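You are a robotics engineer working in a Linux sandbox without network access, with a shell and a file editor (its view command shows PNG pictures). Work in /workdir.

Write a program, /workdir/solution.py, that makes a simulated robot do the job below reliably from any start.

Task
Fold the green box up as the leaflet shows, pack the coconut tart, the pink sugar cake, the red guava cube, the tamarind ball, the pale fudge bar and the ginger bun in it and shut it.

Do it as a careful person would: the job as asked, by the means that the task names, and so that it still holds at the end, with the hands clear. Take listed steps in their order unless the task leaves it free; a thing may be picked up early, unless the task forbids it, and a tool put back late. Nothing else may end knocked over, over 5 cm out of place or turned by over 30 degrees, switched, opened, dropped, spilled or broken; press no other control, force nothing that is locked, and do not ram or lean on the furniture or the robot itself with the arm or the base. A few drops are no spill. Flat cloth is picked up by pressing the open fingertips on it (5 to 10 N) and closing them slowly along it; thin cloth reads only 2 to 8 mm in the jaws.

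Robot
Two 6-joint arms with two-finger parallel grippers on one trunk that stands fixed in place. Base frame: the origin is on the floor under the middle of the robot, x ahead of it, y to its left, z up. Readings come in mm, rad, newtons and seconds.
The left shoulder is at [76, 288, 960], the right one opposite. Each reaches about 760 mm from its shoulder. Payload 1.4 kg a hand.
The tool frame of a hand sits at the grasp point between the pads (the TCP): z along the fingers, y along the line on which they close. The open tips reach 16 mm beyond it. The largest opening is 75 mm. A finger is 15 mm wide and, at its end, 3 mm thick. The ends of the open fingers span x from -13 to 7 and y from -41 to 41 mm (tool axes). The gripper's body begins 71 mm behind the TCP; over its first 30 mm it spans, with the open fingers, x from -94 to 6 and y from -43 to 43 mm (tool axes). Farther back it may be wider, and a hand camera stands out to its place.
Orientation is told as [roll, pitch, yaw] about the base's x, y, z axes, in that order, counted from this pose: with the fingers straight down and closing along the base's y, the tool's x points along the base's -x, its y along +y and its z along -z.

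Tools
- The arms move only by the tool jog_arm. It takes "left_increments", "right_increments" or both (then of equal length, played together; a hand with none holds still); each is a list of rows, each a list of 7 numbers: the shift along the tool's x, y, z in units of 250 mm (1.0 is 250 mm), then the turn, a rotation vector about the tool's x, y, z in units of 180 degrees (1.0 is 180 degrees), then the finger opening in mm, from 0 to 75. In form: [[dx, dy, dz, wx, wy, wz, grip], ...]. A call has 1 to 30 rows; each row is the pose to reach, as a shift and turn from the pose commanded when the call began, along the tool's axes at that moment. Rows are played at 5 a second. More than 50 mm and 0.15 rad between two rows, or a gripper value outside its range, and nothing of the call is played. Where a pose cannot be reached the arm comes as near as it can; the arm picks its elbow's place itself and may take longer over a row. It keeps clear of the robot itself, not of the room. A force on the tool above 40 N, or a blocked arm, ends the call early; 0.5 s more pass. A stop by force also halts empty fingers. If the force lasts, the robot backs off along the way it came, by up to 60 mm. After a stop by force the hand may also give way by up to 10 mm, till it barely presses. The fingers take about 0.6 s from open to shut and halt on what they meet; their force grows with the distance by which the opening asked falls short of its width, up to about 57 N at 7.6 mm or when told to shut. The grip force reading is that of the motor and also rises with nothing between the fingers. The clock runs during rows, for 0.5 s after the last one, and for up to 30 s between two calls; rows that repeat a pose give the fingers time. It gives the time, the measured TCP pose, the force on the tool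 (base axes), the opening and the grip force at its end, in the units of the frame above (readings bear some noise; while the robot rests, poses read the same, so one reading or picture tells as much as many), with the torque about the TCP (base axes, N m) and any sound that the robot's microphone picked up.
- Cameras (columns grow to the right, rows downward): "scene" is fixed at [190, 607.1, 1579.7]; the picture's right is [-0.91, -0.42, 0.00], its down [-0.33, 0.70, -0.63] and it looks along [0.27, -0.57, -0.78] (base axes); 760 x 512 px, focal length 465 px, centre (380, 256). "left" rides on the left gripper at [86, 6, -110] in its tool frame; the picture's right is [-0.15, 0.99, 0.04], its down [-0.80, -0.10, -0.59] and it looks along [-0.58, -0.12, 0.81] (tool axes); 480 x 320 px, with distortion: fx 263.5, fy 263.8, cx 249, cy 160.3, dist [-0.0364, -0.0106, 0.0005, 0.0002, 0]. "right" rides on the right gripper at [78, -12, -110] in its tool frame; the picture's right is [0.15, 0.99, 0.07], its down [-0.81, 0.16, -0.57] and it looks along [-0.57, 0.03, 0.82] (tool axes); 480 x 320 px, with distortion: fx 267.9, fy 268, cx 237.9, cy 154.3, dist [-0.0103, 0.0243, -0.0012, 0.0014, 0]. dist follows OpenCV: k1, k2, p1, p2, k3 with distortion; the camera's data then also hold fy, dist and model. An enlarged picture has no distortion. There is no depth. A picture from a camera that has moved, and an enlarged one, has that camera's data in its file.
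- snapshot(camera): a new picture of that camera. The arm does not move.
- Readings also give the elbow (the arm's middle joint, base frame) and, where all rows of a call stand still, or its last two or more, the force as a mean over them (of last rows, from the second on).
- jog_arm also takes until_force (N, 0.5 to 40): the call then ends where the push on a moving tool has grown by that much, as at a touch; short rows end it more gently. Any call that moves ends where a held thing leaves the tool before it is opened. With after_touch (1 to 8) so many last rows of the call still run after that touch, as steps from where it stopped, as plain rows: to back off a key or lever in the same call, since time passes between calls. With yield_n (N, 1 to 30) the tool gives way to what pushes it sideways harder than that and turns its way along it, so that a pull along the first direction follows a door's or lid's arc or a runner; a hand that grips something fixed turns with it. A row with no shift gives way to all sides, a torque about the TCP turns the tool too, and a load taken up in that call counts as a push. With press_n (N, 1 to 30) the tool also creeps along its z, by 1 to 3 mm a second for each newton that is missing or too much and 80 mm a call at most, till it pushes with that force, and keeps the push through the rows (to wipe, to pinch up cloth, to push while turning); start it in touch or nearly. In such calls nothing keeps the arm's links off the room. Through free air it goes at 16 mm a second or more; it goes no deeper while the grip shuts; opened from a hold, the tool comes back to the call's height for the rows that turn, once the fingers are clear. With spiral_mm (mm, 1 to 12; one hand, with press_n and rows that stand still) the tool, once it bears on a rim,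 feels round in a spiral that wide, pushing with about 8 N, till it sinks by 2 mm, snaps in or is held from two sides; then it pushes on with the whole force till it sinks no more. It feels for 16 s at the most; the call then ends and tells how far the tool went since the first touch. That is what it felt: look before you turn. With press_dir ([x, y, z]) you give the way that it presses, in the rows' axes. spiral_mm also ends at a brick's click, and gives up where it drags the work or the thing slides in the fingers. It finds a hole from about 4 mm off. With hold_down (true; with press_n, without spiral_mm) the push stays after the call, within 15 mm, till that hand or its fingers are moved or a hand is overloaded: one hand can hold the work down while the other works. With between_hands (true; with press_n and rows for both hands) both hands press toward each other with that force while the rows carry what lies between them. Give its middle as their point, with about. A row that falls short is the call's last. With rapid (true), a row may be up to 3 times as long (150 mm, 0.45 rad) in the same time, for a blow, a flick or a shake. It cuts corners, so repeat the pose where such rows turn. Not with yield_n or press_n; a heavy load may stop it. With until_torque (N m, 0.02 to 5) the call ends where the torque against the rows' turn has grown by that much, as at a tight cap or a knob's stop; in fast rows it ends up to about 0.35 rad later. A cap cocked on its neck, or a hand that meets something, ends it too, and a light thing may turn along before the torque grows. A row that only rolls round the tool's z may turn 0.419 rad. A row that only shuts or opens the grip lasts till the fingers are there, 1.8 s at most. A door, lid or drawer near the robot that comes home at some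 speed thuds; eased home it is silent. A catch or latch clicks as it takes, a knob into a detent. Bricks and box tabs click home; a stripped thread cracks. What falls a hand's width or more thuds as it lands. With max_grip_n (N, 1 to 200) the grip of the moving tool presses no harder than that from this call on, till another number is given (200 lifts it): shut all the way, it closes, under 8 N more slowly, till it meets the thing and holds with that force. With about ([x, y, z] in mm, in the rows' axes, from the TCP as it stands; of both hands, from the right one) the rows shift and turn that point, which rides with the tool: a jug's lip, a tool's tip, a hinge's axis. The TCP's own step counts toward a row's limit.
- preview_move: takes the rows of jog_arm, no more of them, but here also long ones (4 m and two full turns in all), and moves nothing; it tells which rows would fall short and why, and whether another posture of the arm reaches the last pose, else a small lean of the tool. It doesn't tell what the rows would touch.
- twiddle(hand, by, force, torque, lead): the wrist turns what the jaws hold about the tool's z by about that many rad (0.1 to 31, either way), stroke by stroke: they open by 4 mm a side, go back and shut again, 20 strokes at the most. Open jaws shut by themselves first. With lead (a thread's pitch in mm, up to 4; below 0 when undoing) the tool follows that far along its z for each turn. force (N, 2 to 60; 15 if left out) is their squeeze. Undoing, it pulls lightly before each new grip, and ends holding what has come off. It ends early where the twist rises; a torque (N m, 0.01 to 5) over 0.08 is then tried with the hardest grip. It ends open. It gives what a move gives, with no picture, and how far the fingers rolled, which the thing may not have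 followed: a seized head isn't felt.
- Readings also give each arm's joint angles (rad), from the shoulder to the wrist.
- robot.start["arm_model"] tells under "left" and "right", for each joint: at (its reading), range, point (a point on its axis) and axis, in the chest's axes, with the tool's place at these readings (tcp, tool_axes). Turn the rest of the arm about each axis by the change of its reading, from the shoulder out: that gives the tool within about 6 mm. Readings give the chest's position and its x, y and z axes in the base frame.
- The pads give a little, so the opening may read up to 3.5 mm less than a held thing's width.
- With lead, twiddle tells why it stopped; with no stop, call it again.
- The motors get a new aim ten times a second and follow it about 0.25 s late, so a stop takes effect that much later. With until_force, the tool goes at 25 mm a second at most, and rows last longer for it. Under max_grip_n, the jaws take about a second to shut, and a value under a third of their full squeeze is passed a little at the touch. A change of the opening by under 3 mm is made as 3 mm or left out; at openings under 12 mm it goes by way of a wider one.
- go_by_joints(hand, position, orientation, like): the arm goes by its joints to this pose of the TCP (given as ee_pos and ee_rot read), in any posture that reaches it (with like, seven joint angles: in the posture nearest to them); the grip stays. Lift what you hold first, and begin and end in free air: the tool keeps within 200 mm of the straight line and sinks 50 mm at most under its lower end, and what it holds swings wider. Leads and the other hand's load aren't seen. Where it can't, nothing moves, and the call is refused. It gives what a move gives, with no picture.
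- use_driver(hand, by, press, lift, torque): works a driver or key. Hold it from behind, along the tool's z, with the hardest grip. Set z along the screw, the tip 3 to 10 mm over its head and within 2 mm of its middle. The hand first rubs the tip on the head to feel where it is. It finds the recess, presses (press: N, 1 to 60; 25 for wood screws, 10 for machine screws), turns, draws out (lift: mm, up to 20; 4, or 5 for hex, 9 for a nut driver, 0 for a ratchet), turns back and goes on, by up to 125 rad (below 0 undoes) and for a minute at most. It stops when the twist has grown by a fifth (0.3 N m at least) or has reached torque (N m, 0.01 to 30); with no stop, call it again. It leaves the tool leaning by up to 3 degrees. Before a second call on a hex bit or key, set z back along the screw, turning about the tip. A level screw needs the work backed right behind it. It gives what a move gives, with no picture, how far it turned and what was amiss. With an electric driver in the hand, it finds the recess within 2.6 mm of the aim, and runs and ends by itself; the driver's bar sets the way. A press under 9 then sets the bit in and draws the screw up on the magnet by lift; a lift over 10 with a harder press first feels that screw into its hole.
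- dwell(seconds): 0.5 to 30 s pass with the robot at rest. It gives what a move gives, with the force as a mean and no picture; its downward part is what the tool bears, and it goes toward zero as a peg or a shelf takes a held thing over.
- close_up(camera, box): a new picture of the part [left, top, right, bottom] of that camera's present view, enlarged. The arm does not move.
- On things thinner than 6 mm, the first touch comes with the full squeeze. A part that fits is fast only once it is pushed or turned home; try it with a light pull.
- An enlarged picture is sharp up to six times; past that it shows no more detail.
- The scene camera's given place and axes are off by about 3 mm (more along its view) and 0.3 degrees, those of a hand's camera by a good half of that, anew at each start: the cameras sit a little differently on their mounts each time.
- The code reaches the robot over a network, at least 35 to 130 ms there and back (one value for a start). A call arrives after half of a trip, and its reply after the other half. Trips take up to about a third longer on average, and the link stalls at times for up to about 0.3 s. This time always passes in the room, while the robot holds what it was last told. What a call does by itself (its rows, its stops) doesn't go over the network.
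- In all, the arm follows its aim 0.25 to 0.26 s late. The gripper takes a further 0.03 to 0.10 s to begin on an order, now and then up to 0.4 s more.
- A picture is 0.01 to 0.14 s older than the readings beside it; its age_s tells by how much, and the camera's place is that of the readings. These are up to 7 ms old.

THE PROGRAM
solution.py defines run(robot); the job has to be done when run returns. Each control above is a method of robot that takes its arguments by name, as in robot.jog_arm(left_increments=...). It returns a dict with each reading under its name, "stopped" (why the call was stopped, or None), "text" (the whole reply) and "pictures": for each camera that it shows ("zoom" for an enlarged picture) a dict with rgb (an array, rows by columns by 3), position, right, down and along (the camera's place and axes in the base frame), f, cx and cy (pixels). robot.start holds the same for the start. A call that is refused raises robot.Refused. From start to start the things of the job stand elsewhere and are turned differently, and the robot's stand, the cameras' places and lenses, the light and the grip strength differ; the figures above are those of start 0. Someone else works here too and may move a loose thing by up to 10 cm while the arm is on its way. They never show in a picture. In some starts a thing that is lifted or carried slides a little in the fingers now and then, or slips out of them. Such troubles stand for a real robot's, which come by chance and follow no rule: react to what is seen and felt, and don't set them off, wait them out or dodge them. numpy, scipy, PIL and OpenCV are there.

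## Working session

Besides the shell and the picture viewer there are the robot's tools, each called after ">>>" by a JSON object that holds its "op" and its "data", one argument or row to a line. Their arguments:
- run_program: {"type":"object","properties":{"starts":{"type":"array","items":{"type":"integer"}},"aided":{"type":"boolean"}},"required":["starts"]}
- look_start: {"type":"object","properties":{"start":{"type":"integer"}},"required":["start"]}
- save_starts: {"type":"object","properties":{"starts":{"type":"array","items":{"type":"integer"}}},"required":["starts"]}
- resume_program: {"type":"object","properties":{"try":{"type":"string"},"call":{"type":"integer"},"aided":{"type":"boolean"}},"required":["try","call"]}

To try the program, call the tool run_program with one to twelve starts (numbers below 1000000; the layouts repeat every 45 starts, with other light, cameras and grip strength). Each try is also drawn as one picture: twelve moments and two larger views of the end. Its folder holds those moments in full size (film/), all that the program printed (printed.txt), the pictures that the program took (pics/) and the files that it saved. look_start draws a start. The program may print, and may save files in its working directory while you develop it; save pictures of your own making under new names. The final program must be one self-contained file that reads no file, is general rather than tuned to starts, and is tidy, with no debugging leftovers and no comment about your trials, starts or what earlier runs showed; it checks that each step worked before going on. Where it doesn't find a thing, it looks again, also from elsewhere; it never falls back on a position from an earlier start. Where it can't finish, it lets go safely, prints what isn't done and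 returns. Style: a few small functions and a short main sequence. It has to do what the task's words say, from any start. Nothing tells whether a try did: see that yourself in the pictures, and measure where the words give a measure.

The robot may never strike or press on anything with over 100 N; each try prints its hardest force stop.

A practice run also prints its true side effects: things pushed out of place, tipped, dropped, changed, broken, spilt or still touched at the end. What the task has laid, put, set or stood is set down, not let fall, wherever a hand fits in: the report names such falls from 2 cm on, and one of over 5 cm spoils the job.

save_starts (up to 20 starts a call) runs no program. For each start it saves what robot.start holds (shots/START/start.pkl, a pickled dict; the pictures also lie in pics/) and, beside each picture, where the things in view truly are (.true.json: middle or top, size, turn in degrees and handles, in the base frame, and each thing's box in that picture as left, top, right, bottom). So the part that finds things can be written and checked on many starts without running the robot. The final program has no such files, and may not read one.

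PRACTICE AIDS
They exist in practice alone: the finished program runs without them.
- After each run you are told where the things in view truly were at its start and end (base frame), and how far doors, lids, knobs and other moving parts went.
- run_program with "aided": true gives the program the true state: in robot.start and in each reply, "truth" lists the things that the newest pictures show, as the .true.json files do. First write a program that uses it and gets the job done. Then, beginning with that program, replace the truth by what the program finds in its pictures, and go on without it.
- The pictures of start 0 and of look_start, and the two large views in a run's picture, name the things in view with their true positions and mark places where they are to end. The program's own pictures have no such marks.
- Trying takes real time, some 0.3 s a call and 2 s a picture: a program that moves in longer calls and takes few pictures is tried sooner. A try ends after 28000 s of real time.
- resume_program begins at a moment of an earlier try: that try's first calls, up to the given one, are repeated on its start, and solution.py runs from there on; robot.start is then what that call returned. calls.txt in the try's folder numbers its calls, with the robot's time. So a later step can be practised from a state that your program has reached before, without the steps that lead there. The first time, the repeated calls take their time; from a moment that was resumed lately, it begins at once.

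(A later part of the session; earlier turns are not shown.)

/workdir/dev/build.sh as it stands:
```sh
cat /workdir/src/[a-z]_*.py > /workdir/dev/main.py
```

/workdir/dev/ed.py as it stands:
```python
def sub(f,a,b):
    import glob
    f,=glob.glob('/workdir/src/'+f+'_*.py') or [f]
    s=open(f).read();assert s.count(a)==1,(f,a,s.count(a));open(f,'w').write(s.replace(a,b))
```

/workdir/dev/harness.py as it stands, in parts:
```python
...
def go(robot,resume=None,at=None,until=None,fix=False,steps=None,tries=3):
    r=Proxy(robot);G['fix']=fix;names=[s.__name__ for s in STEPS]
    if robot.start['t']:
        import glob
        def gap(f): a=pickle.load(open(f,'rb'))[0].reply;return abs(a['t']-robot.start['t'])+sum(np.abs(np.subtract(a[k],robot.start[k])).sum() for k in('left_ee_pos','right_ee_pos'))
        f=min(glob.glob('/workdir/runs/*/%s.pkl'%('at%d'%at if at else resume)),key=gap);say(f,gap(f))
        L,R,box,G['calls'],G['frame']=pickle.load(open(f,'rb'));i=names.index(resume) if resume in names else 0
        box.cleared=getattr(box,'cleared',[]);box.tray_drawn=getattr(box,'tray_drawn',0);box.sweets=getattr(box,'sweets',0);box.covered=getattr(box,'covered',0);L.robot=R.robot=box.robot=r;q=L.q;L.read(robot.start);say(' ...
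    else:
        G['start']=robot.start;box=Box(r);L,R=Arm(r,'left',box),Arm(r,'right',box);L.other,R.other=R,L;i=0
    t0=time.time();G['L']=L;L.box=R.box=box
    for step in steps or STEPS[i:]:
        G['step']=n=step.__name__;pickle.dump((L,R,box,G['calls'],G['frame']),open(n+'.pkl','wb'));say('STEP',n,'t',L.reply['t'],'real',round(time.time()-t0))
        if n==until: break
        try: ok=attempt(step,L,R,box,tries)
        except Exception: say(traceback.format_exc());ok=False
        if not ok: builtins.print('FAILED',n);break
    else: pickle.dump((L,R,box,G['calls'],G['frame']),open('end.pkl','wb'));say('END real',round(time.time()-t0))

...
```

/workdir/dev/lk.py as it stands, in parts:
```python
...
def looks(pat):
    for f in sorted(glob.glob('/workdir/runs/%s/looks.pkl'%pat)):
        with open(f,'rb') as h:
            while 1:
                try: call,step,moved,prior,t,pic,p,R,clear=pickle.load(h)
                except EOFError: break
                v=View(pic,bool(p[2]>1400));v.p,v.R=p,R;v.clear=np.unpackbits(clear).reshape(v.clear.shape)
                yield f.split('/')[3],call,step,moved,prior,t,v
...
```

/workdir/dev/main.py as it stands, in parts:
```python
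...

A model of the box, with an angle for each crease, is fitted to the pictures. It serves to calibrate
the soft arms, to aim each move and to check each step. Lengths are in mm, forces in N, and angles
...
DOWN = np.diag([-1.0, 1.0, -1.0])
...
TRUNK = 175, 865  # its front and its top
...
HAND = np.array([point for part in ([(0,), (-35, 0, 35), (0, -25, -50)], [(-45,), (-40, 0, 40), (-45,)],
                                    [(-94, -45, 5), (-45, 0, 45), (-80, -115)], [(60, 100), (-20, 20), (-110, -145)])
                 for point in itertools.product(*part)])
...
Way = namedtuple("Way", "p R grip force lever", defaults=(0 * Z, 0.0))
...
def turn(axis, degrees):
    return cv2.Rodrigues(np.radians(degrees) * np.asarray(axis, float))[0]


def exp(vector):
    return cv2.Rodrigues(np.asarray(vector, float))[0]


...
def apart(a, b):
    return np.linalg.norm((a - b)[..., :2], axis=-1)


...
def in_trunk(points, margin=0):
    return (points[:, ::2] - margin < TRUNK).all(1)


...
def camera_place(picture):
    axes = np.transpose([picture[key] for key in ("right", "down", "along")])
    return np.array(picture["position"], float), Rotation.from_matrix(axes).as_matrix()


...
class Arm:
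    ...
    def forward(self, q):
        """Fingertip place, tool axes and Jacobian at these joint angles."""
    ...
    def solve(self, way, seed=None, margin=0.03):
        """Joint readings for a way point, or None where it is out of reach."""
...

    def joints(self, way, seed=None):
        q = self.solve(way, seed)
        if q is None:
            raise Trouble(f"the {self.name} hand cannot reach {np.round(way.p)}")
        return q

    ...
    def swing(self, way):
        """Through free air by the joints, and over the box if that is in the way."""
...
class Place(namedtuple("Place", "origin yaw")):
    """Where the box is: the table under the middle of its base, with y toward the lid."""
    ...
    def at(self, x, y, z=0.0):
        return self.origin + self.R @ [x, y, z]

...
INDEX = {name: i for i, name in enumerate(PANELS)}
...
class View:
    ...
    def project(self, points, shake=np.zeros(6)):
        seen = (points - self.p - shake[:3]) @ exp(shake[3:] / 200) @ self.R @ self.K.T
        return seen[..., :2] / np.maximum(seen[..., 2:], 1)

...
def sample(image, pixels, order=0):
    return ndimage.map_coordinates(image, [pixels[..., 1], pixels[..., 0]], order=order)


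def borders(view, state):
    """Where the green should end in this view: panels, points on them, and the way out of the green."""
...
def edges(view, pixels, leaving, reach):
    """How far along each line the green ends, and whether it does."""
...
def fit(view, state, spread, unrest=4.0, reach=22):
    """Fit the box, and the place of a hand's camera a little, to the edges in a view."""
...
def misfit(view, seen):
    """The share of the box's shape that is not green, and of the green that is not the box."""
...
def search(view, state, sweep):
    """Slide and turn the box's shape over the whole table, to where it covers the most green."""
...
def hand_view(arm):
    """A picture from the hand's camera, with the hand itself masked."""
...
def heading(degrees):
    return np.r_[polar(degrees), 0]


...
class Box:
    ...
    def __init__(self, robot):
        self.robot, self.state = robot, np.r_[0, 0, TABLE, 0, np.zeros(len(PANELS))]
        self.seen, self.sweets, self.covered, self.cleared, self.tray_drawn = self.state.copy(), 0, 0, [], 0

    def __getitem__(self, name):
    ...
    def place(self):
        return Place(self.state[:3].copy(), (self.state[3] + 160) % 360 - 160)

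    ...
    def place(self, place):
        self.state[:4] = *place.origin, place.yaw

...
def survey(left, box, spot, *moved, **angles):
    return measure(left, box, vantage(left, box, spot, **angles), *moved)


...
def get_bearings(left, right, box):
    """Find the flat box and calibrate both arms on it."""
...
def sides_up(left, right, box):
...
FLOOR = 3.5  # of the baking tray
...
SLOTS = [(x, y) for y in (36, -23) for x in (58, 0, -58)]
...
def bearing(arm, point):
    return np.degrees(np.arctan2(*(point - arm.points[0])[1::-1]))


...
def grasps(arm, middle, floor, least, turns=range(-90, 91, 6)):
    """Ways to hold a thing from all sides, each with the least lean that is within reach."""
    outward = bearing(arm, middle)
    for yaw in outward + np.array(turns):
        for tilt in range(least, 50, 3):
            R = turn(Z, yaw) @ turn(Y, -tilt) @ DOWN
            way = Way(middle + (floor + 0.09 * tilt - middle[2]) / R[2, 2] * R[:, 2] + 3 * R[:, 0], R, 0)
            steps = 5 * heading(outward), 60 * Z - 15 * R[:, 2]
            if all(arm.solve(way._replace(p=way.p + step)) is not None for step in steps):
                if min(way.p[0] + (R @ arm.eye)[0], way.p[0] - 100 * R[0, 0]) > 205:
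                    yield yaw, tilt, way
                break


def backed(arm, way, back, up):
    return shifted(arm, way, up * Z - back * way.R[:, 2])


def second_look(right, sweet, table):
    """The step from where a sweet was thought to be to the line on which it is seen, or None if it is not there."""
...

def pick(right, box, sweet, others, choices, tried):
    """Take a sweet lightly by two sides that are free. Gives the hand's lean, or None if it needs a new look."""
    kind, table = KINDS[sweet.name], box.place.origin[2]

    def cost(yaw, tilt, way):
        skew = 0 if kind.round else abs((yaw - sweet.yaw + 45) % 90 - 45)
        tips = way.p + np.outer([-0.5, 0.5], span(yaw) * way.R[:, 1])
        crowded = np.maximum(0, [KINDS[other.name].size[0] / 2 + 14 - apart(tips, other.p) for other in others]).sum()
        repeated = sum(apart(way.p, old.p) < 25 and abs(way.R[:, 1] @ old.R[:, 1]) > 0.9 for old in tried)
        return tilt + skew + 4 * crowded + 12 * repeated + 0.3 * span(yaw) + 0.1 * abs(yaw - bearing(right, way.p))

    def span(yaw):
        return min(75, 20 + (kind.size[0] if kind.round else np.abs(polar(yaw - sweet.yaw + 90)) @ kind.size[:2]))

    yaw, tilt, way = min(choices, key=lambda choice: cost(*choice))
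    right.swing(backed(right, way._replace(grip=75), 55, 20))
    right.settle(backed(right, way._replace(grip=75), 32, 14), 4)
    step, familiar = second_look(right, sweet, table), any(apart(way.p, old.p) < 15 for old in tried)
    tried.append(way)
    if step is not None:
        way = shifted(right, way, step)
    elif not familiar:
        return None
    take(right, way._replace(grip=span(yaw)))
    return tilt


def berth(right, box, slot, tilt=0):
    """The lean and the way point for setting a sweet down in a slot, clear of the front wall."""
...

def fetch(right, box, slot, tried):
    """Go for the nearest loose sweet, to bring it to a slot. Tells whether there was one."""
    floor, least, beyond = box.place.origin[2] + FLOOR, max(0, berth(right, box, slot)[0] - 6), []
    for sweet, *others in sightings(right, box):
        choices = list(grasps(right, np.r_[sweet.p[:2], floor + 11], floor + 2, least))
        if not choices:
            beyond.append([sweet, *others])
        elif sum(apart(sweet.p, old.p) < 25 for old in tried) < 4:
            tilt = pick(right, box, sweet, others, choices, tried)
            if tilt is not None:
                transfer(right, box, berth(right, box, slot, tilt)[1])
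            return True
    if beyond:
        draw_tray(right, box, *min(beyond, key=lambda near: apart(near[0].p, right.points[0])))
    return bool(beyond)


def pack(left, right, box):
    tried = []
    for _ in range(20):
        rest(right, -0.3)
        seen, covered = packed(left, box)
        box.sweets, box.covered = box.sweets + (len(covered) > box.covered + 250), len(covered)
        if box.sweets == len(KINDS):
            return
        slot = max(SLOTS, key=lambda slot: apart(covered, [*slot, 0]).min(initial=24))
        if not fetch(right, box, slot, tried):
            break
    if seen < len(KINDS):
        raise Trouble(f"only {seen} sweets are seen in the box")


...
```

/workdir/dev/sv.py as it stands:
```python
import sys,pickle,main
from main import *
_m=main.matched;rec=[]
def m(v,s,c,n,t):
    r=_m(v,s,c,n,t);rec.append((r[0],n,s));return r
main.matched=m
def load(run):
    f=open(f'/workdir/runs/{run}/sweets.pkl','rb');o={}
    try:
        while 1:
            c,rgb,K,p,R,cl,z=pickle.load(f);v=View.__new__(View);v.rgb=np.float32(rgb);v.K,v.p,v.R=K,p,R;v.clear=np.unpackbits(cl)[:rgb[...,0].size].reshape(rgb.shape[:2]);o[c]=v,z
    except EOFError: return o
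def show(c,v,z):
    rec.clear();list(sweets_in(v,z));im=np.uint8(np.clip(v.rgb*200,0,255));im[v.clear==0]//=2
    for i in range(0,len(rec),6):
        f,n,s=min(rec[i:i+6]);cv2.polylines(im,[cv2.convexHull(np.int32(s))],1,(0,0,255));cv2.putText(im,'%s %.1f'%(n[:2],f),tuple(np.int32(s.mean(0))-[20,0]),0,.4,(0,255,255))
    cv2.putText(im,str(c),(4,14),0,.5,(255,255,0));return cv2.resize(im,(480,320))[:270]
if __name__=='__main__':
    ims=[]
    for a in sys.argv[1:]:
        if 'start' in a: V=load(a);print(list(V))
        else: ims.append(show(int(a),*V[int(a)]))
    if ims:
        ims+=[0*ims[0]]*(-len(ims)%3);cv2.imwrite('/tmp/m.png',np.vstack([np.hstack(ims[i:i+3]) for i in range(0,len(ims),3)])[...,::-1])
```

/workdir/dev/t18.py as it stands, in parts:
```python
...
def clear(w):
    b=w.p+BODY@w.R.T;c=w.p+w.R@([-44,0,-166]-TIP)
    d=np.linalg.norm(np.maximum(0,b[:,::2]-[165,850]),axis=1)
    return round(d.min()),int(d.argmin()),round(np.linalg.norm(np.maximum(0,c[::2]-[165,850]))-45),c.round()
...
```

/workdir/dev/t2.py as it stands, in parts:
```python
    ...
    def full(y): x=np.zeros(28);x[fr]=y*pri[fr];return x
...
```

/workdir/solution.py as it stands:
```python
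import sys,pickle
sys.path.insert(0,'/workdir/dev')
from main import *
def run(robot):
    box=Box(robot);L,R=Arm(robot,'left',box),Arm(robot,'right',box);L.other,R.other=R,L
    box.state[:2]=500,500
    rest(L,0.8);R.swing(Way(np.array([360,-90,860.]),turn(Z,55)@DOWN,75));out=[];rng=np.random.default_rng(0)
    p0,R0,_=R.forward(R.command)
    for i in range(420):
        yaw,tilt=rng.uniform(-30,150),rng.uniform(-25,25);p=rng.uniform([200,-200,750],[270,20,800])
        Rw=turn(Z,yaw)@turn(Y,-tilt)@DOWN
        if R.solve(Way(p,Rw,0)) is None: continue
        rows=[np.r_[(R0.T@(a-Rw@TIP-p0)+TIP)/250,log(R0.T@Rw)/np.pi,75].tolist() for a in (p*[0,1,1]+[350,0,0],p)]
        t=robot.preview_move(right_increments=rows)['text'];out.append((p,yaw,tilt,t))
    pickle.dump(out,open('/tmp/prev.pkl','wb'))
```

>>> {"op": "run_program", "data": {
  "starts": [33],
  "aided": true
}}

```text
start 33: the program ran to its end; ended at 35 s after 421 calls; force stops 0; side effects: none; picture: runs/172_start33/film.png
truly, at the start (base frame, mm): green box middle [312.0, 288.0, 741.0], turned -33.0 degrees; coconut tart middle [416.0, -68.0, 754.0], turned -46.0 degrees; green box inside top [313.0, 289.0, 743.0], turned -33.0 degrees; pink sugar cake middle [391.0, 12.0, 755.0], turned 38.0 degrees; red guava cube middle [299.0, -24.0, 757.0], turned -84.0 degrees; tamarind ball middle [329.0, -73.0, 758.0], turned -94.0 degrees; pale fudge bar middle [242.0, -107.0, 755.0], turned -63.0 degrees; ginger bun middle [225.0, -34.0, 755.0], turned 129.0 degrees; baking tray middle [311.0, -63.0, 744.0], turned 107.0 degrees; green box right side middle [420.0, 218.0, 741.0], turned to 0.0 degrees (shut 90.0, open 0.0); green box right front ear middle [362.0, 130.0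, 741.0], turned to 0.0 degrees (shut 90.0, open 0.0); green box front wall middle [256.0, 202.0, 741.0], turned to -0.0 degrees (shut 90.0, open 0.0); green box wall top middle [242.0, 181.0, 741.0], turned to -0.0 degrees (shut 90.0, open 0.0); green box right back ear middle [476.0, 303.0, 741.0], turned to 0.0 degrees (shut 90.0, open 0.0); green box inner wall middle [229.0, 161.0, 741.0], turned to 0.0 degrees (shut 90.0, open 0.0); green box back wall middle [369.0, 374.0, 741.0], turned to -0.0 degrees (shut 90.0, open 0.0)
truly, at the end (base frame, mm): green box middle [312.0, 288.0, 741.0], turned -33.0 degrees; coconut tart middle [416.0, -68.0, 754.0], turned -46.0 degrees; green box inside top [313.0, 289.0, 743.0], turned -33.0 degrees; pink sugar cake middle [391.0, 12.0, 755.0], turned 38.0 degrees; red guava cube middle [299.0, -24.0, 757.0], turned -84.0 degrees; tamarind ball middle [329.0, -73.0, 758.0], turned -94.0 degrees; pale fudge bar middle [242.0, -107.0, 755.0], turned -63.0 degrees; ginger bun middle [225.0, -34.0, 755.0], turned 129.0 degrees; baking tray middle [311.0, -63.0, 744.0], turned 107.0 degrees; green box right front ear middle [362.0, 130.0, 741.0], turned to 0.0 degrees (shut 90.0, open 0.0); green box left back ear middle [262.0, 444.0, 741.0], turned to 0.0 degrees (shut 90.0, open 0.0); green box left lid wing middle [326.0, 524.0, 741.0], turned to 0.0 degrees (shut 90.0, open 0.0); green box left side middle [205.0, 358.0, 741.0], turned to 0.0 degrees (shut 90.0, open 0.0); green box back wall middle [369.0, 374.0, 741.0], turned to -0.0 degrees (shut 90.0, open 0.0); green box inner wall middle [229.0, 161.0, 741.0], turned to 0.0 degrees (shut 90.0, open 0.0); green box lid middle [423.0, 456.0, 741.0], turned to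 0.0 degrees (shut 90.0, open 0.0)
truly, parts that move: green box right side turns from 90 (shut) to 0 (open) degrees: 0 at the start, 0 to 0 on the way, 0 at the end; green box right front ear turns from 90 (shut) to 0 (open) degrees: 0 at the start, 0 to 0 on the way, 0 at the end; green box front wall turns from 90 (shut) to 0 (open) degrees: -0 at the start, -0 to -0 on the way, -0 at the end; green box wall top turns from 90 (shut) to 0 (open) degrees: -0 at the start, -0 to -0 on the way, -0 at the end; green box right back ear turns from 90 (shut) to 0 (open) degrees: 0 at the start, 0 to 0 on the way, 0 at the end; green box inner wall turns from 90 (shut) to 0 (open) degrees: 0 at the start, 0 to 0 on the way, 0 at the end; green box back wall turns from 90 (shut) to 0 (open) degrees: -0 at the start, -0 to -0 on the way, -0 at the end; green box left back ear turns from 90 (shut) to 0 (open) degrees: 0 at the start, 0 to 0 on the way, 0 at the end
```

```bash
cd /workdir/dev; cp main.py ../solution.py; cat > /tmp/a.py <<'E'
import pickle,collections
from main import *
o=pickle.load(open('/tmp/prev.pkl','rb'));print(len(o))
print(collections.Counter(re.sub(r'[-\d.]+','#',t)[:230] for *_,t in o).most_common(4))
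E
PYTHONPATH=. python /tmp/a.py
```

```text
Traceback (most recent call last):
  File "/tmp/a.py", line 2, in <module>
    from main import *
  File "/workdir/dev/main.py", line 13, in <module>
    import cv2
ModuleNotFoundError: No module named 'cv2'
```

```bash
cd /workdir/dev; PYTHONPATH=.:$PYTHONPATH python /tmp/a.py
```

```text
419
[('every row is in reach', 253), ("right hand would fall short: row # (row #: the arm would meet the robot's body; short by # mm and # rad; no clear posture reaches the last pose from here; it does with the tool turned by [#, #, #] rad about the base axes)", 126), ("right hand would fall short: row # (row #: the arm would meet the robot's body; short by # mm and # rad; no clear posture reaches the last pose from here)", 36), ('right hand would fall short: row # (row #: joint # at its end (# is at the shoulder); short by # mm and # rad; another posture of the arm reaches the last pose)', 2)]
```

```bash
cd /workdir/dev; cat > a1.py <<'E'
import pickle,glob,json
from main import *
o=pickle.load(open('/tmp/prev.pkl','rb'));D=[]
for p,yaw,tilt,t in o:
    m=re.search(r"row 2: the arm would meet the robot's body; short by ([\d.]+)",t)
    if not m and 'short' in t: continue
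    R=turn(Z,yaw)@turn(Y,-tilt)@DOWN;P=p+HAND@R.T
    D.append((*p,yaw,tilt,float(m[1]) if m else 0,np.max(P[:,::2]-TRUNK,1).min(),P[:,0].min()))
D=np.array(D);im=np.full((420,1260,3),255,np.uint8)
for x,y,z,yaw,tilt,s,c,mx in D:
    col=(0,0,255) if s else (0,160,0)
    cv2.circle(im,(int(2*(y+205)),int(280-2.5*(c+s))),3,col,-1)
    if y>-90: cv2.circle(im,(int(540+2*yaw),int(280-2.5*(c+s))),3,col,-1);cv2.circle(im,(int(900+7*(z-750)),int(280-2.5*(c+s))),3,col,-1)
for v in range(-40,100,20): cv2.line(im,(0,280-int(2.5*v)),(1260,280-int(2.5*v)),(200,)*3);cv2.putText(im,str(v),(0,280-int(2.5*v)),0,.4,0)
cv2.imwrite('/tmp/m.png',im)
E
python a1.py
```

```text
(no output)
```

View /tmp/m.png

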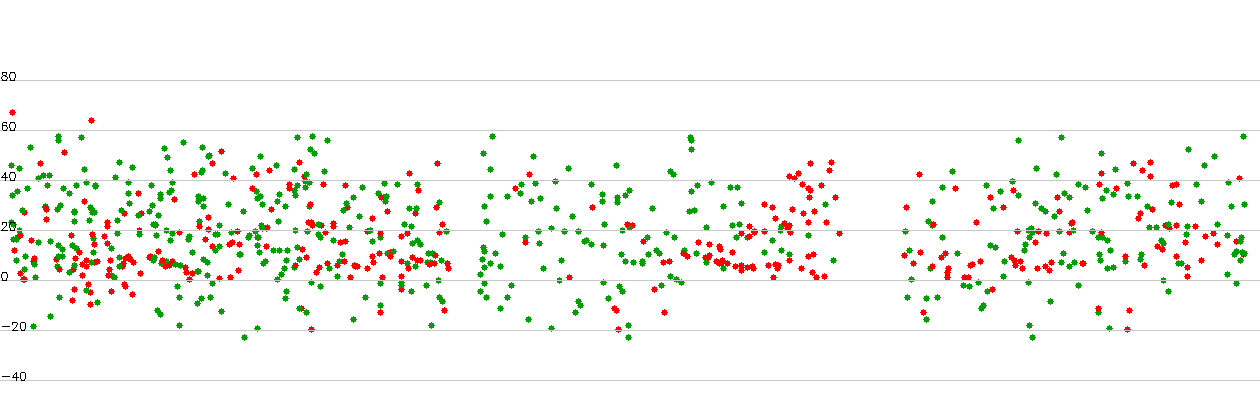

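```bash
cd /workdir/dev; cat >> a1.py <<'E'
np.set_printoptions(suppress=True,precision=0,linewidth=160)
for a,b in(-99,-10),(-10,0),(0,8),(8,14),(14,20),(20,30),(30,99):
    s=D[(D[:,6]>=a)&(D[:,6]<b)];print(a,b,len(s),(s[:,5]>0).sum())
print(D[(D[:,6]>8)&(D[:,5]>0)])
import harness
L,R,box,*_=pickle.load(open('../runs/170_start33/pack.pkl','rb'));print(R.offset*1000,R.shift);floor=box.place.origin[2]+FLOOR
for xy in (219,-34),(240,-107):
  for yaw,tilt,way in grasps(R,np.r_[xy,floor+11],floor+2,0):
    P=way.p+HAND@way.R.T;print((round(yaw),tilt,round(np.max(P[:,::2]-TRUNK,1).min())),end='')
  print()
print([berth(R,box,s)[0] for s in SLOTS])
E
python a1.py
```

```text
-99 -10 116 103
-10 0 60 38
0 8 53 18
8 14 32 3
14 20 34 0
20 30 41 0
30 99 79 0
[[ 239. -151.  778.  129.   14.    9.   13.  159.]
 [ 249. -101.  790.  129.    2.   11.    9.  158.]
 [ 238. -198.  789.  106.    5.    3.    9.  170.]]
[ -9.5   5.5   9.6  -4.2   9.1 -70. ] [-6.6  9.7  0.5]
(77, 0, -2)(83, 0, -2)(89, 0, -1)(95, 0, -9)
(65, 0, 3)(71, 0, 13)(77, 0, 19)(83, 0, 19)(89, 0, 20)(95, 0, 12)(101, 0, 3)(107, 0, -5)
[30, 24, 18, 21, 12, 6]
```

```bash
cd /workdir/dev; cat > /tmp/e.py <<'E'
from ed import sub
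sub('f','''    outward = bearing(arm, middle)
''','''    outward, aslant = bearing(arm, middle), np.interp(middle[0], [222, 250], [9, 0])  # away from the trunk
''')
sub('f','''            R = turn(Z, yaw) @ turn(Y, -tilt) @ DOWN
            way = Way(middle + (floor + 0.09 * tilt - middle[2]) / R[2, 2] * R[:, 2] + 3 * R[:, 0], R, 0)
''','''            R, height = turn(Y, aslant) @ turn(Z, yaw) @ turn(Y, -tilt) @ DOWN, floor + 0.09 * tilt + 0.3 * aslant
            way = Way(middle + (height - middle[2]) / R[2, 2] * R[:, 2] + 3 * R[:, 0], R, 0)
''')
sub('f','''                if min(way.p[0] + (R @ arm.eye)[0], way.p[0] - 100 * R[0, 0]) > 205:
''','''                if all(arm.clears_trunk(backed(arm, way, *step)) for step in ((0, 0), (55, 20))):
''')
sub('a','''    def joints(self''','''    def clears_trunk(self, way):
        """Whether the hand keeps off the trunk, as the robot reckons it from its readings."""
        q = self.solve(way)
        if q is None:
            return False
        p, R, _ = self.forward(q)
        return not in_trunk(p - self.shift + HAND @ R.T, 13).any()

    def joints(self''')
sub('f','''    right.swing(backed(right, way._replace(grip=75), 55, 20))
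''','''    familiar = any(apart(way.p, old.p) < 15 for old in box.tried)
    box.tried.append(way)
    right.swing(backed(right, way._replace(grip=75), 55, 20))
''')
sub('f','''    step, familiar = second_look(right, sweet, table), any(apart(way.p, old.p) < 15 for old in tried)
    tried.append(way)
''','''    step = second_look(right, sweet, table)
''')
sub('f','sweet, others, choices, tried):','sweet, others, choices):')
sub('f','> 0.9 for old in tried)','> 0.9 for old in box.tried)')
sub('f','def fetch(right, box, slot, tried)','def fetch(right, box, slot)')
sub('f','< 25 for old in tried) < 4','< 25 for old in box.tried) < 4')
sub('f','others, choices, tried)','others, choices)')
sub('f','''    tried = []
''','')
sub('f','''fetch(right, box, slot, tried):
            break
''','''fetch(right, box, slot):
            break
    box.tried.clear()
''')
sub('d','''        self.seen, self.sweets, self.covered, self.cleared, self.tray_drawn = self.state.copy(), 0, 0, [], 0
''','''        self.seen = self.state.copy()
        self.sweets, self.covered, self.tried, self.cleared, self.tray_drawn = 0, 0, [], [], 0
''')
E
PYTHONPATH=. python /tmp/e.py; sh build.sh; sed -i "s/box.cleared=getattr(box,'cleared',\[\]);/box.cleared=getattr(box,'cleared',[]);box.tried=getattr(box,'tried',[]);/" harness.py; python a1.py | tail -3
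head -8 ../runs/170_start28/log.txt | cut -c1-150; sed -n '/STEP lid_over/,/STEP shut/p' ../runs/170_start28/log.txt | cut -c1-170; grep -B3 'STEP lid_over' ../runs/170_start28/log.txt | cut -c1-170; ls ../runs/170_start28/pics | grep png | head -34 | tr '\n' ' '; cat pm.py
```

```text
(71, 0, 18)(77, 0, 23)(83, 0, 23)(89, 0, 24)(95, 0, 16)(101, 0, 8)
[30, 24, 18, 21, 12, 6]
0 STEP get_bearings t 0.0 real 0
68 !! get_bearings: the right camera does not see the box well enough
136 !! get_bearings: the right camera does not see the box well enough
201 cal right [ -5.   5.  12.  29.  -1. -43.] [ 8.   1.  -8.1] frame [-0.7 -2.3  0. ]
249 cal left [ 9. -5.  3. 70. 32.  2.] [ 16.6  -2.8 -13.1] frame [-0.7 -2.3  0. ]
252 STEP sides_up t 521.6 real 397
254 look [339. 135.  40.] err [-0.  -0.7  0.7] sup 0.82 {'near side': (-2, 0), 'far side': (0, 0)} 
256 look [340. 139.  39.] err [ 0.3  3.1 -0.3] sup 0.69 {'far side': (0, 0)} 
939 STEP lid_over t 1900.7 real 2110
951 look [370. 163.   1.] err [ 0.4 -1.6  0.4] sup 0.53 {'lid': (0, 27), 'near back ear': (85, 89)} 
951 !! lid_over: the lid does not stand up
957 look [370. 163.   1.] err [ 0.4 -1.6  0.4] sup 0.30 {'near back ear': (85, 89)} the box does not look as it should
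957 !! overview: the box does not look as it should
959 look [370. 164.   2.] err [ 1.1 -0.2  0.6] sup 0.65 {'lid': (0, 27)} 
971 look [372. 164.   1.] err [ 2.5 -1.9  0.3] sup 0.62 {'lid': (0, 28)} 
971 !! lid_over: the lid does not stand up
977 look [372. 164.   1.] err [ 2.5 -1.9  0.3] sup 0.31 {} the box does not look as it should
977 !! overview: the box does not look as it should
979 look [373. 165.   1.] err [ 3.9 -0.5  0.5] sup 0.70 {'lid': (0, 28)} 
991 look [370. 166.   2.] err [ 0.4 -0.1  0.6] sup 0.73 {'lid': (30, 28)} 
991 STEP shut t 2044.9 real 2281
926 pick coco 1 coco [10.  8.] (1, array([-8., -6.])) tilt 15 w 36.0
938 look [369. 164.   0.] err [-1.3 -1.4 -0.6] sup 0.53 {} 
939 in 6 4127 co -63 -27 t0 pi 0 40 t0 re -3 -23 t0 ta -62 36 t0 pa 54 -22 t0 gi 56 42 t0
939 STEP lid_over t 1900.7 real 2110
000_left.png 000_right.png 000_scene.png 004_scene.png 010_right.png 013_right.png 015_right.png 018_right.png 020_right.png 023_right.png 025_right.png 029_right.png 033_right.png 035_right.png 037_right.png 040_right.png 043_right.png 045_right.png 048_right.png 050_right.png 054_right.png 056_right.png 059_right.png 062_right.png 064_right.png 067_right.png 069_right.png 072_right.png 074_right.png 076_right.png 079_right.png 081_right.png 084_right.png 086_right.png # pm.py RUN_startS cols width n1 n2 ...
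import sys,glob,cv2,numpy as np
cols,w=int(sys.argv[2]),int(sys.argv[3]);ims=[]
for n in sys.argv[4:]:
    f=glob.glob(f'/workdir/runs/{sys.argv[1]}/pics/{int(n):03d}_*.png')[0]
    im=cv2.resize((255*(cv2.imread(f)/255.)**.7).astype(np.uint8),(w,w*2//3),interpolation=cv2.INTER_AREA);cv2.putText(im,n,(3,14),0,.5,(0,0,255),1);ims.append(im)
while len(ims)%cols: ims.append(ims[0]*0)
cv2.imwrite('/tmp/m.png',np.vstack([np.hstack(ims[i:i+cols]) for i in range(0,len(ims),cols)]))
```

```bash
cd /workdir/dev; cat > a2.py <<'E'
import harness,pickle
from main import *
L,R,box,*_=pickle.load(open('../runs/170_start33/pack.pkl','rb'));floor=box.place.origin[2]+FLOOR
for asl in 0,6,9,12:
  o=[]
  for yaw in range(66,104,4):
    Rw=turn(Y,asl)@turn(Z,yaw)@DOWN;w=Way(np.r_[219,-34,floor+4]+3*Rw[:,0],Rw,0);q=R.solve(w)
    if q is None: o.append('-');continue
    p,Rr,_=R.forward(q);c=np.max((p-R.shift+HAND@Rr.T)[:,::2]-TRUNK,1);o.append('%d:%d'%(yaw,c.min()))
  print(asl,*o)
E
python a2.py; python pm.py 170_start28 4 360 10 13 15 18 20 23 25 29; sed -n 75,215p ../src/b_see.py
```

```text
    owner, face, points, out = map(np.array, zip(*found))
    return owner, face, points, out, panel_at(points + 1.4 * out) < 0


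OWNER, FACE, RIM, OUTWARD, CUT = rim_points()


def frames(state):
    """Axes and origins that take each panel from the flat blank to the room."""
    placed = {None: (turn(Z, state[3]), state[:3] + CARD / 2 * Z)}
    for (name, panel), angle in zip(PANELS.items(), state[4:]):
        R, origin = placed[panel.parent]
        folded = R @ turn([panel.out[1], -panel.out[0], 0], angle)
        placed[name] = folded, origin + (R - folded) @ panel.hinge
    return map(np.array, zip(*(placed[name] for name in PANELS)))


class View:
    """A picture without distortion or colour cast, and the place of its camera."""

    def __init__(self, picture, fixed=False):
        self.fixed = fixed
        self.K = np.array([[picture["f"], 0, picture["cx"] - 0.5],
                           [0, picture.get("fy") or picture["f"], picture["cy"] - 0.5], [0, 0, 1]])
        self.p, self.R = camera_place(picture)
        rgb = cv2.undistort(np.float32(picture["rgb"]) + 3, self.K, picture.get("dist"))
        self.clear = cv2.erode(np.uint8(rgb[..., 0] > 2), np.ones((5, 5)), borderValue=0)
        rgb = cv2.GaussianBlur(np.maximum(rgb, 1), (0, 0), 0.8)
        self.rgb = rgb / np.median(rgb[rgb.min(2) > 0.85 * np.percentile(rgb.min(2), 97)], axis=0)
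        red, green, blue = np.moveaxis(self.rgb, 2, 0)
        self.greenness = green - (red + blue) / 2
        self.green = np.uint8(green > np.maximum(1.22 * red, 1.08 * blue))

    def project(self, points, shake=np.zeros(6)):
        seen = (points - self.p - shake[:3]) @ exp(shake[3:] / 200) @ self.R @ self.K.T
        return seen[..., :2] / np.maximum(seen[..., 2:], 1)

    def on_level(self, pixels, height):
        rays = np.insert(pixels, 2, 1, axis=-1) @ np.linalg.inv(self.K).T @ self.R.T
        return self.p + rays * (height - self.p[2]) / np.minimum(rays[..., 2:], -1e-3)


def sample(image, pixels, order=0):
    return ndimage.map_coordinates(image, [pixels[..., 1], pixels[..., 0]], order=order)


def borders(view, state):
    """Where the green should end in this view: panels, points on them, and the way out of the green."""
    axes, origins = frames(state)
    R, eyes = axes[OWNER], np.einsum("pji,pj->pi", axes, view.p - origins)[:, None]

    def depth(points):
        rays = unit(points - view.p) @ axes
        far = -eyes[..., 2] / (rays[..., 2] + 1e-9)
        hit = (far > 0) & (panel_at(eyes + far[..., None] * rays) == np.arange(len(axes))[:, None])
        return np.where(hit, far, np.inf).min(0)

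    points, out, normal = rotated(R, RIM) + origins[OWNER], rotated(R, OUTWARD), R[:, :, 2] * FACE[:, None]
    distance, eye = np.linalg.norm(view.p - points, axis=1), unit(view.p - points)
    pixel = distance / view.K[0, 0]
    aside = unit(np.cross(np.cross(out, normal), eye))
    aside *= np.sign(dot(aside, normal))[:, None]
    points = points + CARD / 2 * np.where(CUT[:, None], normal, aside)
    beyond, across = (np.isfinite(depth(points + way * (2.5 + 2 * pixel[:, None]) * aside)) for way in (1, -1))
    flutes_show = CARD * dot(out, eye) > np.maximum(pixel, 1)
    usable = np.where(CUT, np.where(flutes_show, beyond, (beyond != across) & (dot(normal, eye) > 0)),
                      across & ~beyond)
    pixels = view.project(points)
    usable &= (depth(points) > distance - 6) & (sample(view.clear, pixels) > 0)
    leaving = unit(((aside * np.where(beyond, -1, 1)[:, None]) @ view.R)[:, :2])
    local = np.einsum("nji,nj->ni", R, points - origins[OWNER])
    return OWNER[usable], local[usable], pixels[usable], leaving[usable]


def edges(view, pixels, leaving, reach):
    """How far along each line the green ends, and whether it does."""
    steps = np.arange(-reach - 4, reach + 4.1, 0.25)
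    lines = pixels[:, None] + steps[:, None] * leaving[:, None]
    level = sample(view.greenness, lines, 1)
    drop = -4 * ndimage.gaussian_filter1d(level, 2, axis=1, order=1)[:, 12:-12]
    fair = (sample(view.green, lines[:, :-24]) & sample(view.clear, lines[:, 24:])) > 0
    fair &= (drop > 0.1 * level[:, :-24]) & (drop >= np.roll(drop, 1, 1)) & (drop >= np.roll(drop, -1, 1))
    merit = fair * drop * np.maximum(0, 1 - (steps[12:-12] / (reach + 0.9)) ** 2)
    return steps[12:-12][merit.argmax(1)], merit.max(1, initial=0) > 0.004


Fit = namedtuple("Fit", "state shake weight support")


def fit(view, state, spread, unrest=4.0, reach=22):
    """Fit the box, and the place of a hand's camera a little, to the edges in a view."""
    spread = np.r_[spread, [0.001 if view.fixed else unrest] * 6]
    free, start = np.flatnonzero(spread), np.r_[state, np.zeros(6)]
    values = start.copy()
    for reach in np.r_[np.geomspace(reach, 3, 9), 3, 3]:
        moved = copy.copy(view)
        moved.p, moved.R = view.p + values[-6:-3], exp(values[-3:] / 200) @ view.R
        owner, local, pixels, leaving = borders(moved, values[:-6])
        miss, found = edges(view, pixels, leaving, reach)

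        def shift(values):
            axes, origins = frames(values[:-6])
            return dot(view.project(rotated(axes[owner], local) + origins[owner], values[-6:]) - pixels, leaving)

        slopes = np.transpose([shift(values + 0.01 * step) / 0.01 for step in np.eye(len(values))[free]])
        step, noise = np.zeros(len(free)), reach / 4
        doubt = spread[free] ** 2 + (free < 4) * 2 * (values - start)[free] ** 2
        for _ in range(4):
            trusted = slopes.T * found / (noise ** 2 + (miss - slopes @ step) ** 2) / 4
            weight = trusted @ slopes + np.diag(1 / doubt)
            step = np.linalg.solve(weight, trusted @ miss + (start - values)[free] / doubt)
        values[free] += step
    agree = found & (np.abs(miss) < 1.6)
    return Fit(values[:-6], values[-6:], weight[-6:, -6:], agree.sum() / (len(agree) + 10))


def misfit(view, seen):
    """The share of the box's shape that is not green, and of the green that is not the box."""
    shape = 0 * view.green
    for R, origin, panel in zip(*frames(seen.state), PANELS.values()):
        cv2.fillPoly(shape, [np.int32(view.project(panel.outline @ R[:, :2].T + origin, seen.shake))], 1)
    wrong = cv2.erode((shape ^ view.green) & view.clear, np.ones((5, 5)))
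    return wrong.sum() / (((shape | view.green) & view.clear).sum() + 1)


def search(view, state, sweep):
    """Slide and turn the box's shape over the whole table, to where it covers the most green."""
    corner, cell = np.array([0, -500]), 4
    grid = np.moveaxis(np.mgrid[:230, :330], 0, -1) * cell + corner
    pixels = view.project(np.insert(np.float64(grid), 2, state[2], axis=2))
    chart = np.float32((2.0 * sample(view.green, pixels) - 1) * sample(view.clear, pixels))
    tries = []
    for yaw in state[3] + np.arange(-sweep, sweep + 1, 4):
        shape = np.zeros((170, 170), np.float32)
        for R, origin, panel in zip(*frames(np.r_[state[:3], yaw, state[4:]]), PANELS.values()):
            shadow = view.on_level(view.project(panel.outline @ R[:, :2].T + origin), state[2])
            cv2.fillPoly(shape, [np.int32((shadow - state[:3])[:, 1::-1] / cell + 85.5)], 1)
        scores = cv2.filter2D(chart, -1, 2 * shape - cv2.dilate(shape, np.ones((11, 11))))
        best = np.unravel_index(scores.argmax(), scores.shape)
        tries.append((scores.max(), *grid[best], state[2], yaw))
    return np.r_[max(tries)[1:], state[4:]]
```

View /tmp/m.png

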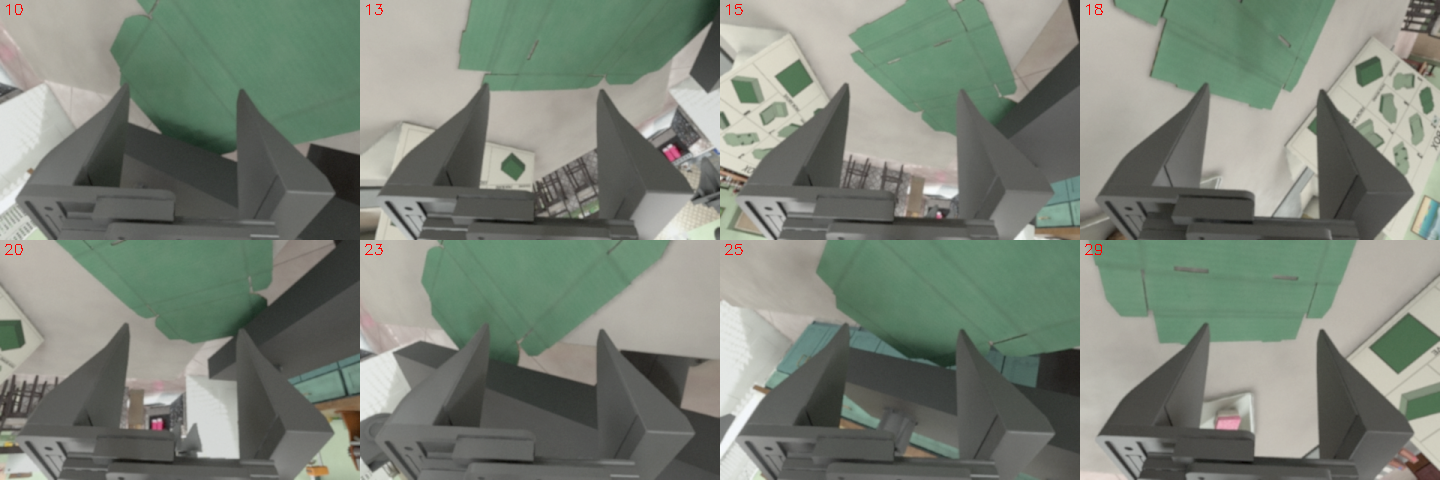

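```bash
cd /workdir/dev; rm -f log.txt; sed -i 's/^L,R,box/from builtins import print\nL,R,box/' a2.py; python a2.py; cat > a3.py <<'E'
import harness,pickle,glob,json,sys,types
from main import *
from builtins import print
run=sys.argv[1]
L,R,box,*_=pickle.load(open(f'../runs/{run}/sides_up.pkl','rb'));L0,R0,*_=pickle.load(open(f'../runs/{run}/get_bearings.pkl','rb'))
ims=[];o=[]
for f in sorted(glob.glob(f'../runs/{run}/pics/0*_right.png'))[1:31]:
    pic=json.load(open(f[:-3]+'json'));pic['rgb']=cv2.imread(f)[...,::-1];pic['dist']=np.array(pic['dist'])
    p,Rc=camera_place(pic);Rt=Rc@R0.eye_axes.T
    a=types.SimpleNamespace(name='right',eye=R0.eye,eye_axes=R0.eye_axes,width=75,pose=lambda:(p-Rt@R0.eye,Rt),robot=types.SimpleNamespace(snapshot=lambda camera:{'pictures':{'right':pic}}))
    v=hand_view(a);s=fit(v,box.state,0*box.state,unrest=30,reach=70);o.append('%.2f'%s.support)
    if s.support<0.68 and len(ims)<6:
        v.p,v.R=v.p+s.shake[:3],exp(s.shake[3:]/200)@v.R;_,_,px,lv=borders(v,box.state);m,fo=edges(v,px,lv,3)
        im=np.uint8(np.clip(v.rgb*220,0,255));im[v.green>0,2]+=70;im[v.clear==0]//=2
        for x,mm,ff in zip(px,m,fo): cv2.circle(im,tuple(np.int32(x+.5)),2,(255,0,0) if not ff else (255,255,0) if abs(mm)>1.6 else (0,255,0),-1)
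        ims.append(im[:240])
print(*o);ims+=[0*ims[0]]*(6-len(ims));cv2.imwrite('/tmp/m.png',np.vstack([np.hstack(ims[:3]),np.hstack(ims[3:])])[...,::-1])
E
python a3.py 170_start28
```

```text
0 66:-6 70:-6 74:-6 78:0 82:0 86:0 90:0 94:0 98:-6 102:-12
6 66:0 70:0 74:5 78:9 82:9 86:9 90:9 94:8 98:2 102:-3
9 66:2 70:5 74:11 78:12 82:11 86:11 90:11 94:11 98:7 102:1
12 66:5 70:11 74:13 78:12 82:12 86:11 90:11 94:11 98:12 102:6
0.56 0.74 0.74 0.73 0.75 0.77 0.49 0.75 0.62 0.62 0.66 0.64 0.60 0.48 0.82 0.77 0.49 0.70 0.70 0.83 0.74 0.69 0.53 0.62 0.66 0.64 0.48 0.85 0.67 0.87
```

View /tmp/m.png

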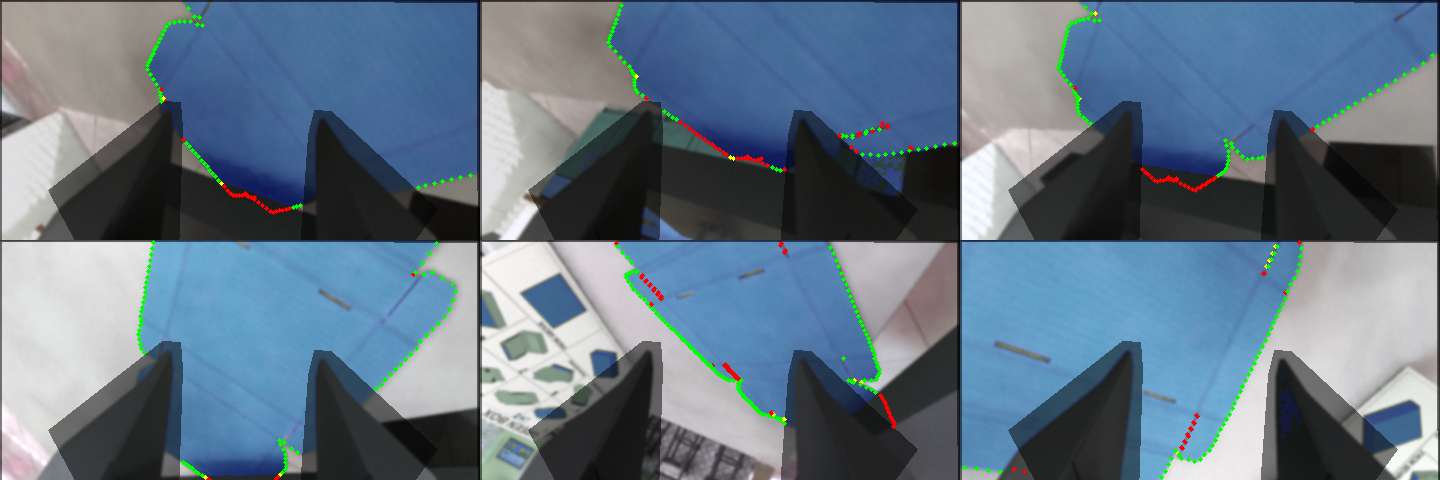

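```bash
cd /workdir/dev; cat > /tmp/e.py <<'E'
from ed import sub
sub('c','islice(ways, 30)','islice(ways, 60)')
sub('a','HAND @ R.T, 13)','HAND @ R.T, 9)')
sub('f','''    """Slide the baking tray a little nearer, with''','''    """Slide the baking tray a little toward the middle of the reach, with''')
sub('f','''    inward, step = -heading(bearing(right, far.p)), min(30, 40 - box.tray_drawn)
''','''    inward, step = X if far.p[0] < 290 else -heading(bearing(right, far.p)), min(30, 40 - box.tray_drawn)
''')
E
PYTHONPATH=. python /tmp/e.py; sh build.sh; python a1.py | tail -3; cat lk.py; awk 'length>120' main.py
```

```text
(77, 0, 9)(83, 0, 8)(89, 0, 8)(95, 0, 3)
(71, 0, 18)(77, 0, 23)(83, 0, 23)(89, 0, 24)(95, 0, 16)(101, 0, 8)
[30, 24, 18, 21, 12, 6]
import sys;sys.path.insert(0,'/workdir/dev')
import main,pickle,glob
from main import *
cv2.setNumThreads(1)
np.set_printoptions(linewidth=200,suppress=True,precision=1)
def looks(pat):
    for f in sorted(glob.glob('/workdir/runs/%s/looks.pkl'%pat)):
        with open(f,'rb') as h:
            while 1:
                try: call,step,moved,prior,t,pic,p,R,clear=pickle.load(h)
                except EOFError: break
                v=View(pic,bool(p[2]>1400));v.p,v.R=p,R;v.clear=np.unpackbits(clear).reshape(v.clear.shape)
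                yield f.split('/')[3],call,step,moved,prior,t,v
def diff(a,t):
    d=a-t;d[3]=(d[3]+90)%180-90;return d
    """Slide the baking tray a little toward the middle of the reach, with the fingertips pressed on a spot that was cleared."""
```

```bash
cd /workdir/dev; sed -i 's/Slide the baking tray a little toward the middle of the reach, with/Slide the baking tray a little into reach, with/' ../src/f_pack.py; sh build.sh; cp main.py ../solution.py; cat > a4.py <<'E'
from lk import *
ims=[]
for run,call,step,moved,prior,t,v in looks('170_start28'):
    if call not in(951,959,971): continue
    prior=prior.copy();spread=np.r_[10,10,0,4,0.3+1.5*(np.abs(prior[4:])>5)];ix=[4+INDEX['back'],4+INDEX['lid']];spread[ix]=12
    for g in (48,26),(42,13),(36,0):
        prior[ix]=g;s=fit(v,prior,spread);print(call,g,s.state[ix],t[ix],'sup %.2f mis %.3f stray %.1f'%(s.support,misfit(v,s),np.linalg.norm((s.state-prior)/np.maximum(spread,1))))
        if g[1]==26:
            w=copy.copy(v);w.p,w.R=v.p+s.shake[:3],exp(s.shake[3:]/200)@v.R;_,_,px,lv=borders(w,s.state);m,fo=edges(w,px,lv,3)
            im=np.uint8(np.clip(v.rgb**.7*240,0,255));im[v.clear==0]//=2
            for x,mm,ff in zip(px,m,fo): cv2.circle(im,tuple(np.int32(x+.5)),2,(255,0,0) if not ff else (255,255,0) if abs(mm)>1.6 else (0,255,0),-1)
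            ims.append(im[:270])
cv2.imwrite('/tmp/m.png',np.hstack(ims)[...,::-1])
E
python a4.py
```

```text
951 (48, 26) [46.9 26.8] [ nan 27.1] sup 0.49 mis 0.095 stray 2.1
951 (42, 13) [44.5 15.4] [ nan 27.1] sup 0.52 mis 0.098 stray 1.3
951 (36, 0) [36. -0.] [ nan 27.1] sup 0.53 mis 0.098 stray 1.2
959 (48, 26) [48. 26.] [ nan 27.1] sup 0.65 mis 0.128 stray 1.0
959 (42, 13) [42. 13.] [ nan 27.1] sup 0.65 mis 0.128 stray 1.0
959 (36, 0) [36.  0.] [ nan 27.1] sup 0.65 mis 0.124 stray 1.0
971 (48, 26) [43.3 31.6] [ nan 27.6] sup 0.56 mis 0.095 stray 2.1
971 (42, 13) [43.5 17.3] [ nan 27.6] sup 0.59 mis 0.101 stray 0.9
971 (36, 0) [36.  0.] [ nan 27.6] sup 0.62 mis 0.099 stray 0.8
```

View /tmp/m.png

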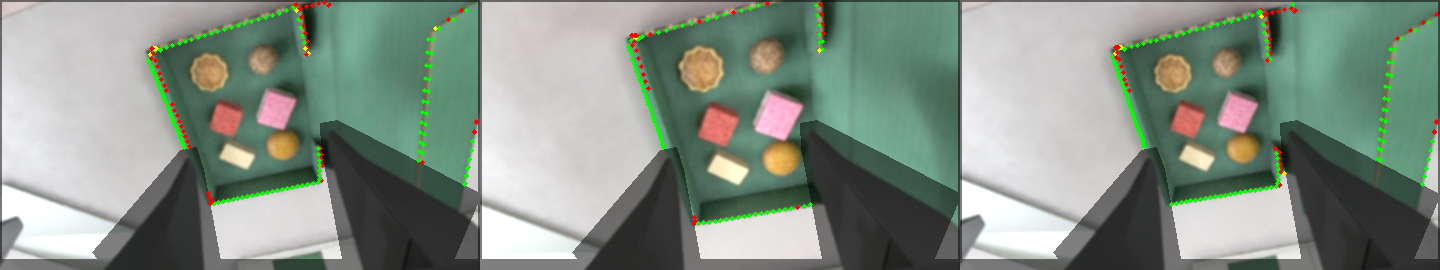

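```bash
cd /workdir/dev; cat > /tmp/e.py <<'E'
from ed import sub
sub('g','survey(left, box, (0, 20), "back", "lid", slant=10)','survey(left, box, (0, 90), "back", "lid", slant=10)')
sub('z','(0, 170 if box["base"] > 15 else 0), *moved)','(0, 170 if box["base"] > 15 else 70 * (box["back"] > 15)), *moved)')
E
PYTHONPATH=. python /tmp/e.py; sh build.sh; cat > a5.py <<'E'
from lk import *
import sv
ims=[]
def crop(v,p,c,r=70):
    g=np.moveaxis(np.mgrid[r:-r:-r/120,r:-r:-r/120,:1],0,-1)[:,:,0]+p;px=v.project(g)
    im=np.uint8(np.clip(np.dstack([sample(v.rgb[...,k],px,1) for k in range(3)])**.7*240,0,255)).copy();cv2.putText(im,str(c),(3,14),0,.5,(255,255,0));ims.append(im[:240,:240])
V=sv.load('170_start32')
for c in V:
    if c<762: crop(V[c][0],[524,-313,765],c)
ims=ims[-6:]
for run,call,step,moved,prior,t,v in looks('170_start32'):
    if 770<call<915 and not v.fixed: crop(v,Place(np.r_[t[:2],prior[2]] if t[0]==t[0] else prior[:3],prior[3]).at(-59,40,20),call)
ims=(ims+[0*ims[0]]*12)[:12];cv2.imwrite('/tmp/m.png',np.vstack([np.hstack(ims[:6]),np.hstack(ims[6:])])[...,::-1])
E
python a5.py; sed -n '746,776p' ../runs/170_start32/calls.txt | awk '{printf "%s:%s%s ", $1,$2,substr($4,1,1)}'; sed -n '/STEP lid_over/,$p' ../runs/170_start32/log.txt | grep -v '~' | cut -c1-150
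```

```text
746:1515.0j 747:1515.1s 748:1517.6j 749:1517.7s 750:1519.3j 751:1520.9j 752:1520.9s 753:1522.8j 754:1524.3j 755:1527.5j 756:1528.7j 757:1529.6j 758:1530.6j 759:1531.6j 760:1532.5j 761:1533.5j 762:1534.8j 763:1537.1j 764:1541.8j 765:1543.4j 766:1544.6j 767:1547.0j 768:1548.4j 769:1550.4j 770:1551.4j 771:1552.9j 772:1554.2j 773:1555.8j 774:1557.1j 775:1560.3j 776:1565.9j 885 STEP lid_over t 1743.2 real 2060
897 look [369. 158.   2.] err [ 3.2 -1.4  1. ] sup 0.68 {'lid': (31, 27), 'near back ear': (82, 88), 'near wing': (53, 47)} 
897 STEP shut t 1779.1 real 2109
902   pinch w 2.2 e [-1. -1.  1.] f [0. 0. 0.]
910 look [421. 206.  65.] err [3.3 3.3 0.4] sup 0.59 {'lid': (31, 26), 'near back ear': (82, 88), 'near wing': (53, 47)} 
952 look [438. 197.  62.] err [-0.6 -2.3  0.4] sup 0.78 {'back': (90, 90), 'lid': (60, 58)} 
955 look [442. 203.  63.] err [2.9 3.5 0.5] sup 0.65 {'back': (90, 90), 'lid': (57, 58), 'near back ear': (82, 90), 'near wing': (87, 86), 'far wing':
973   follow w 70.2 e [ 8. -2.  2.] f [-1.  0. -4.]
981 look [423. 204.  62.] err [-1.3 -2.6  0.5] sup 0.69 {'back': (89, 88), 'lid': (93, 95), 'near back ear': (82, 91), 'near wing': (87, 87)} 
984 look [425. 211.  63.] err [0.9 3.8 0.7] sup 0.74 {'back': (88, 88), 'lid': (92, 95), 'near wing': (87, 87), 'far back ear': (81, 89), 'far wing': 
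985 END real 2284
```

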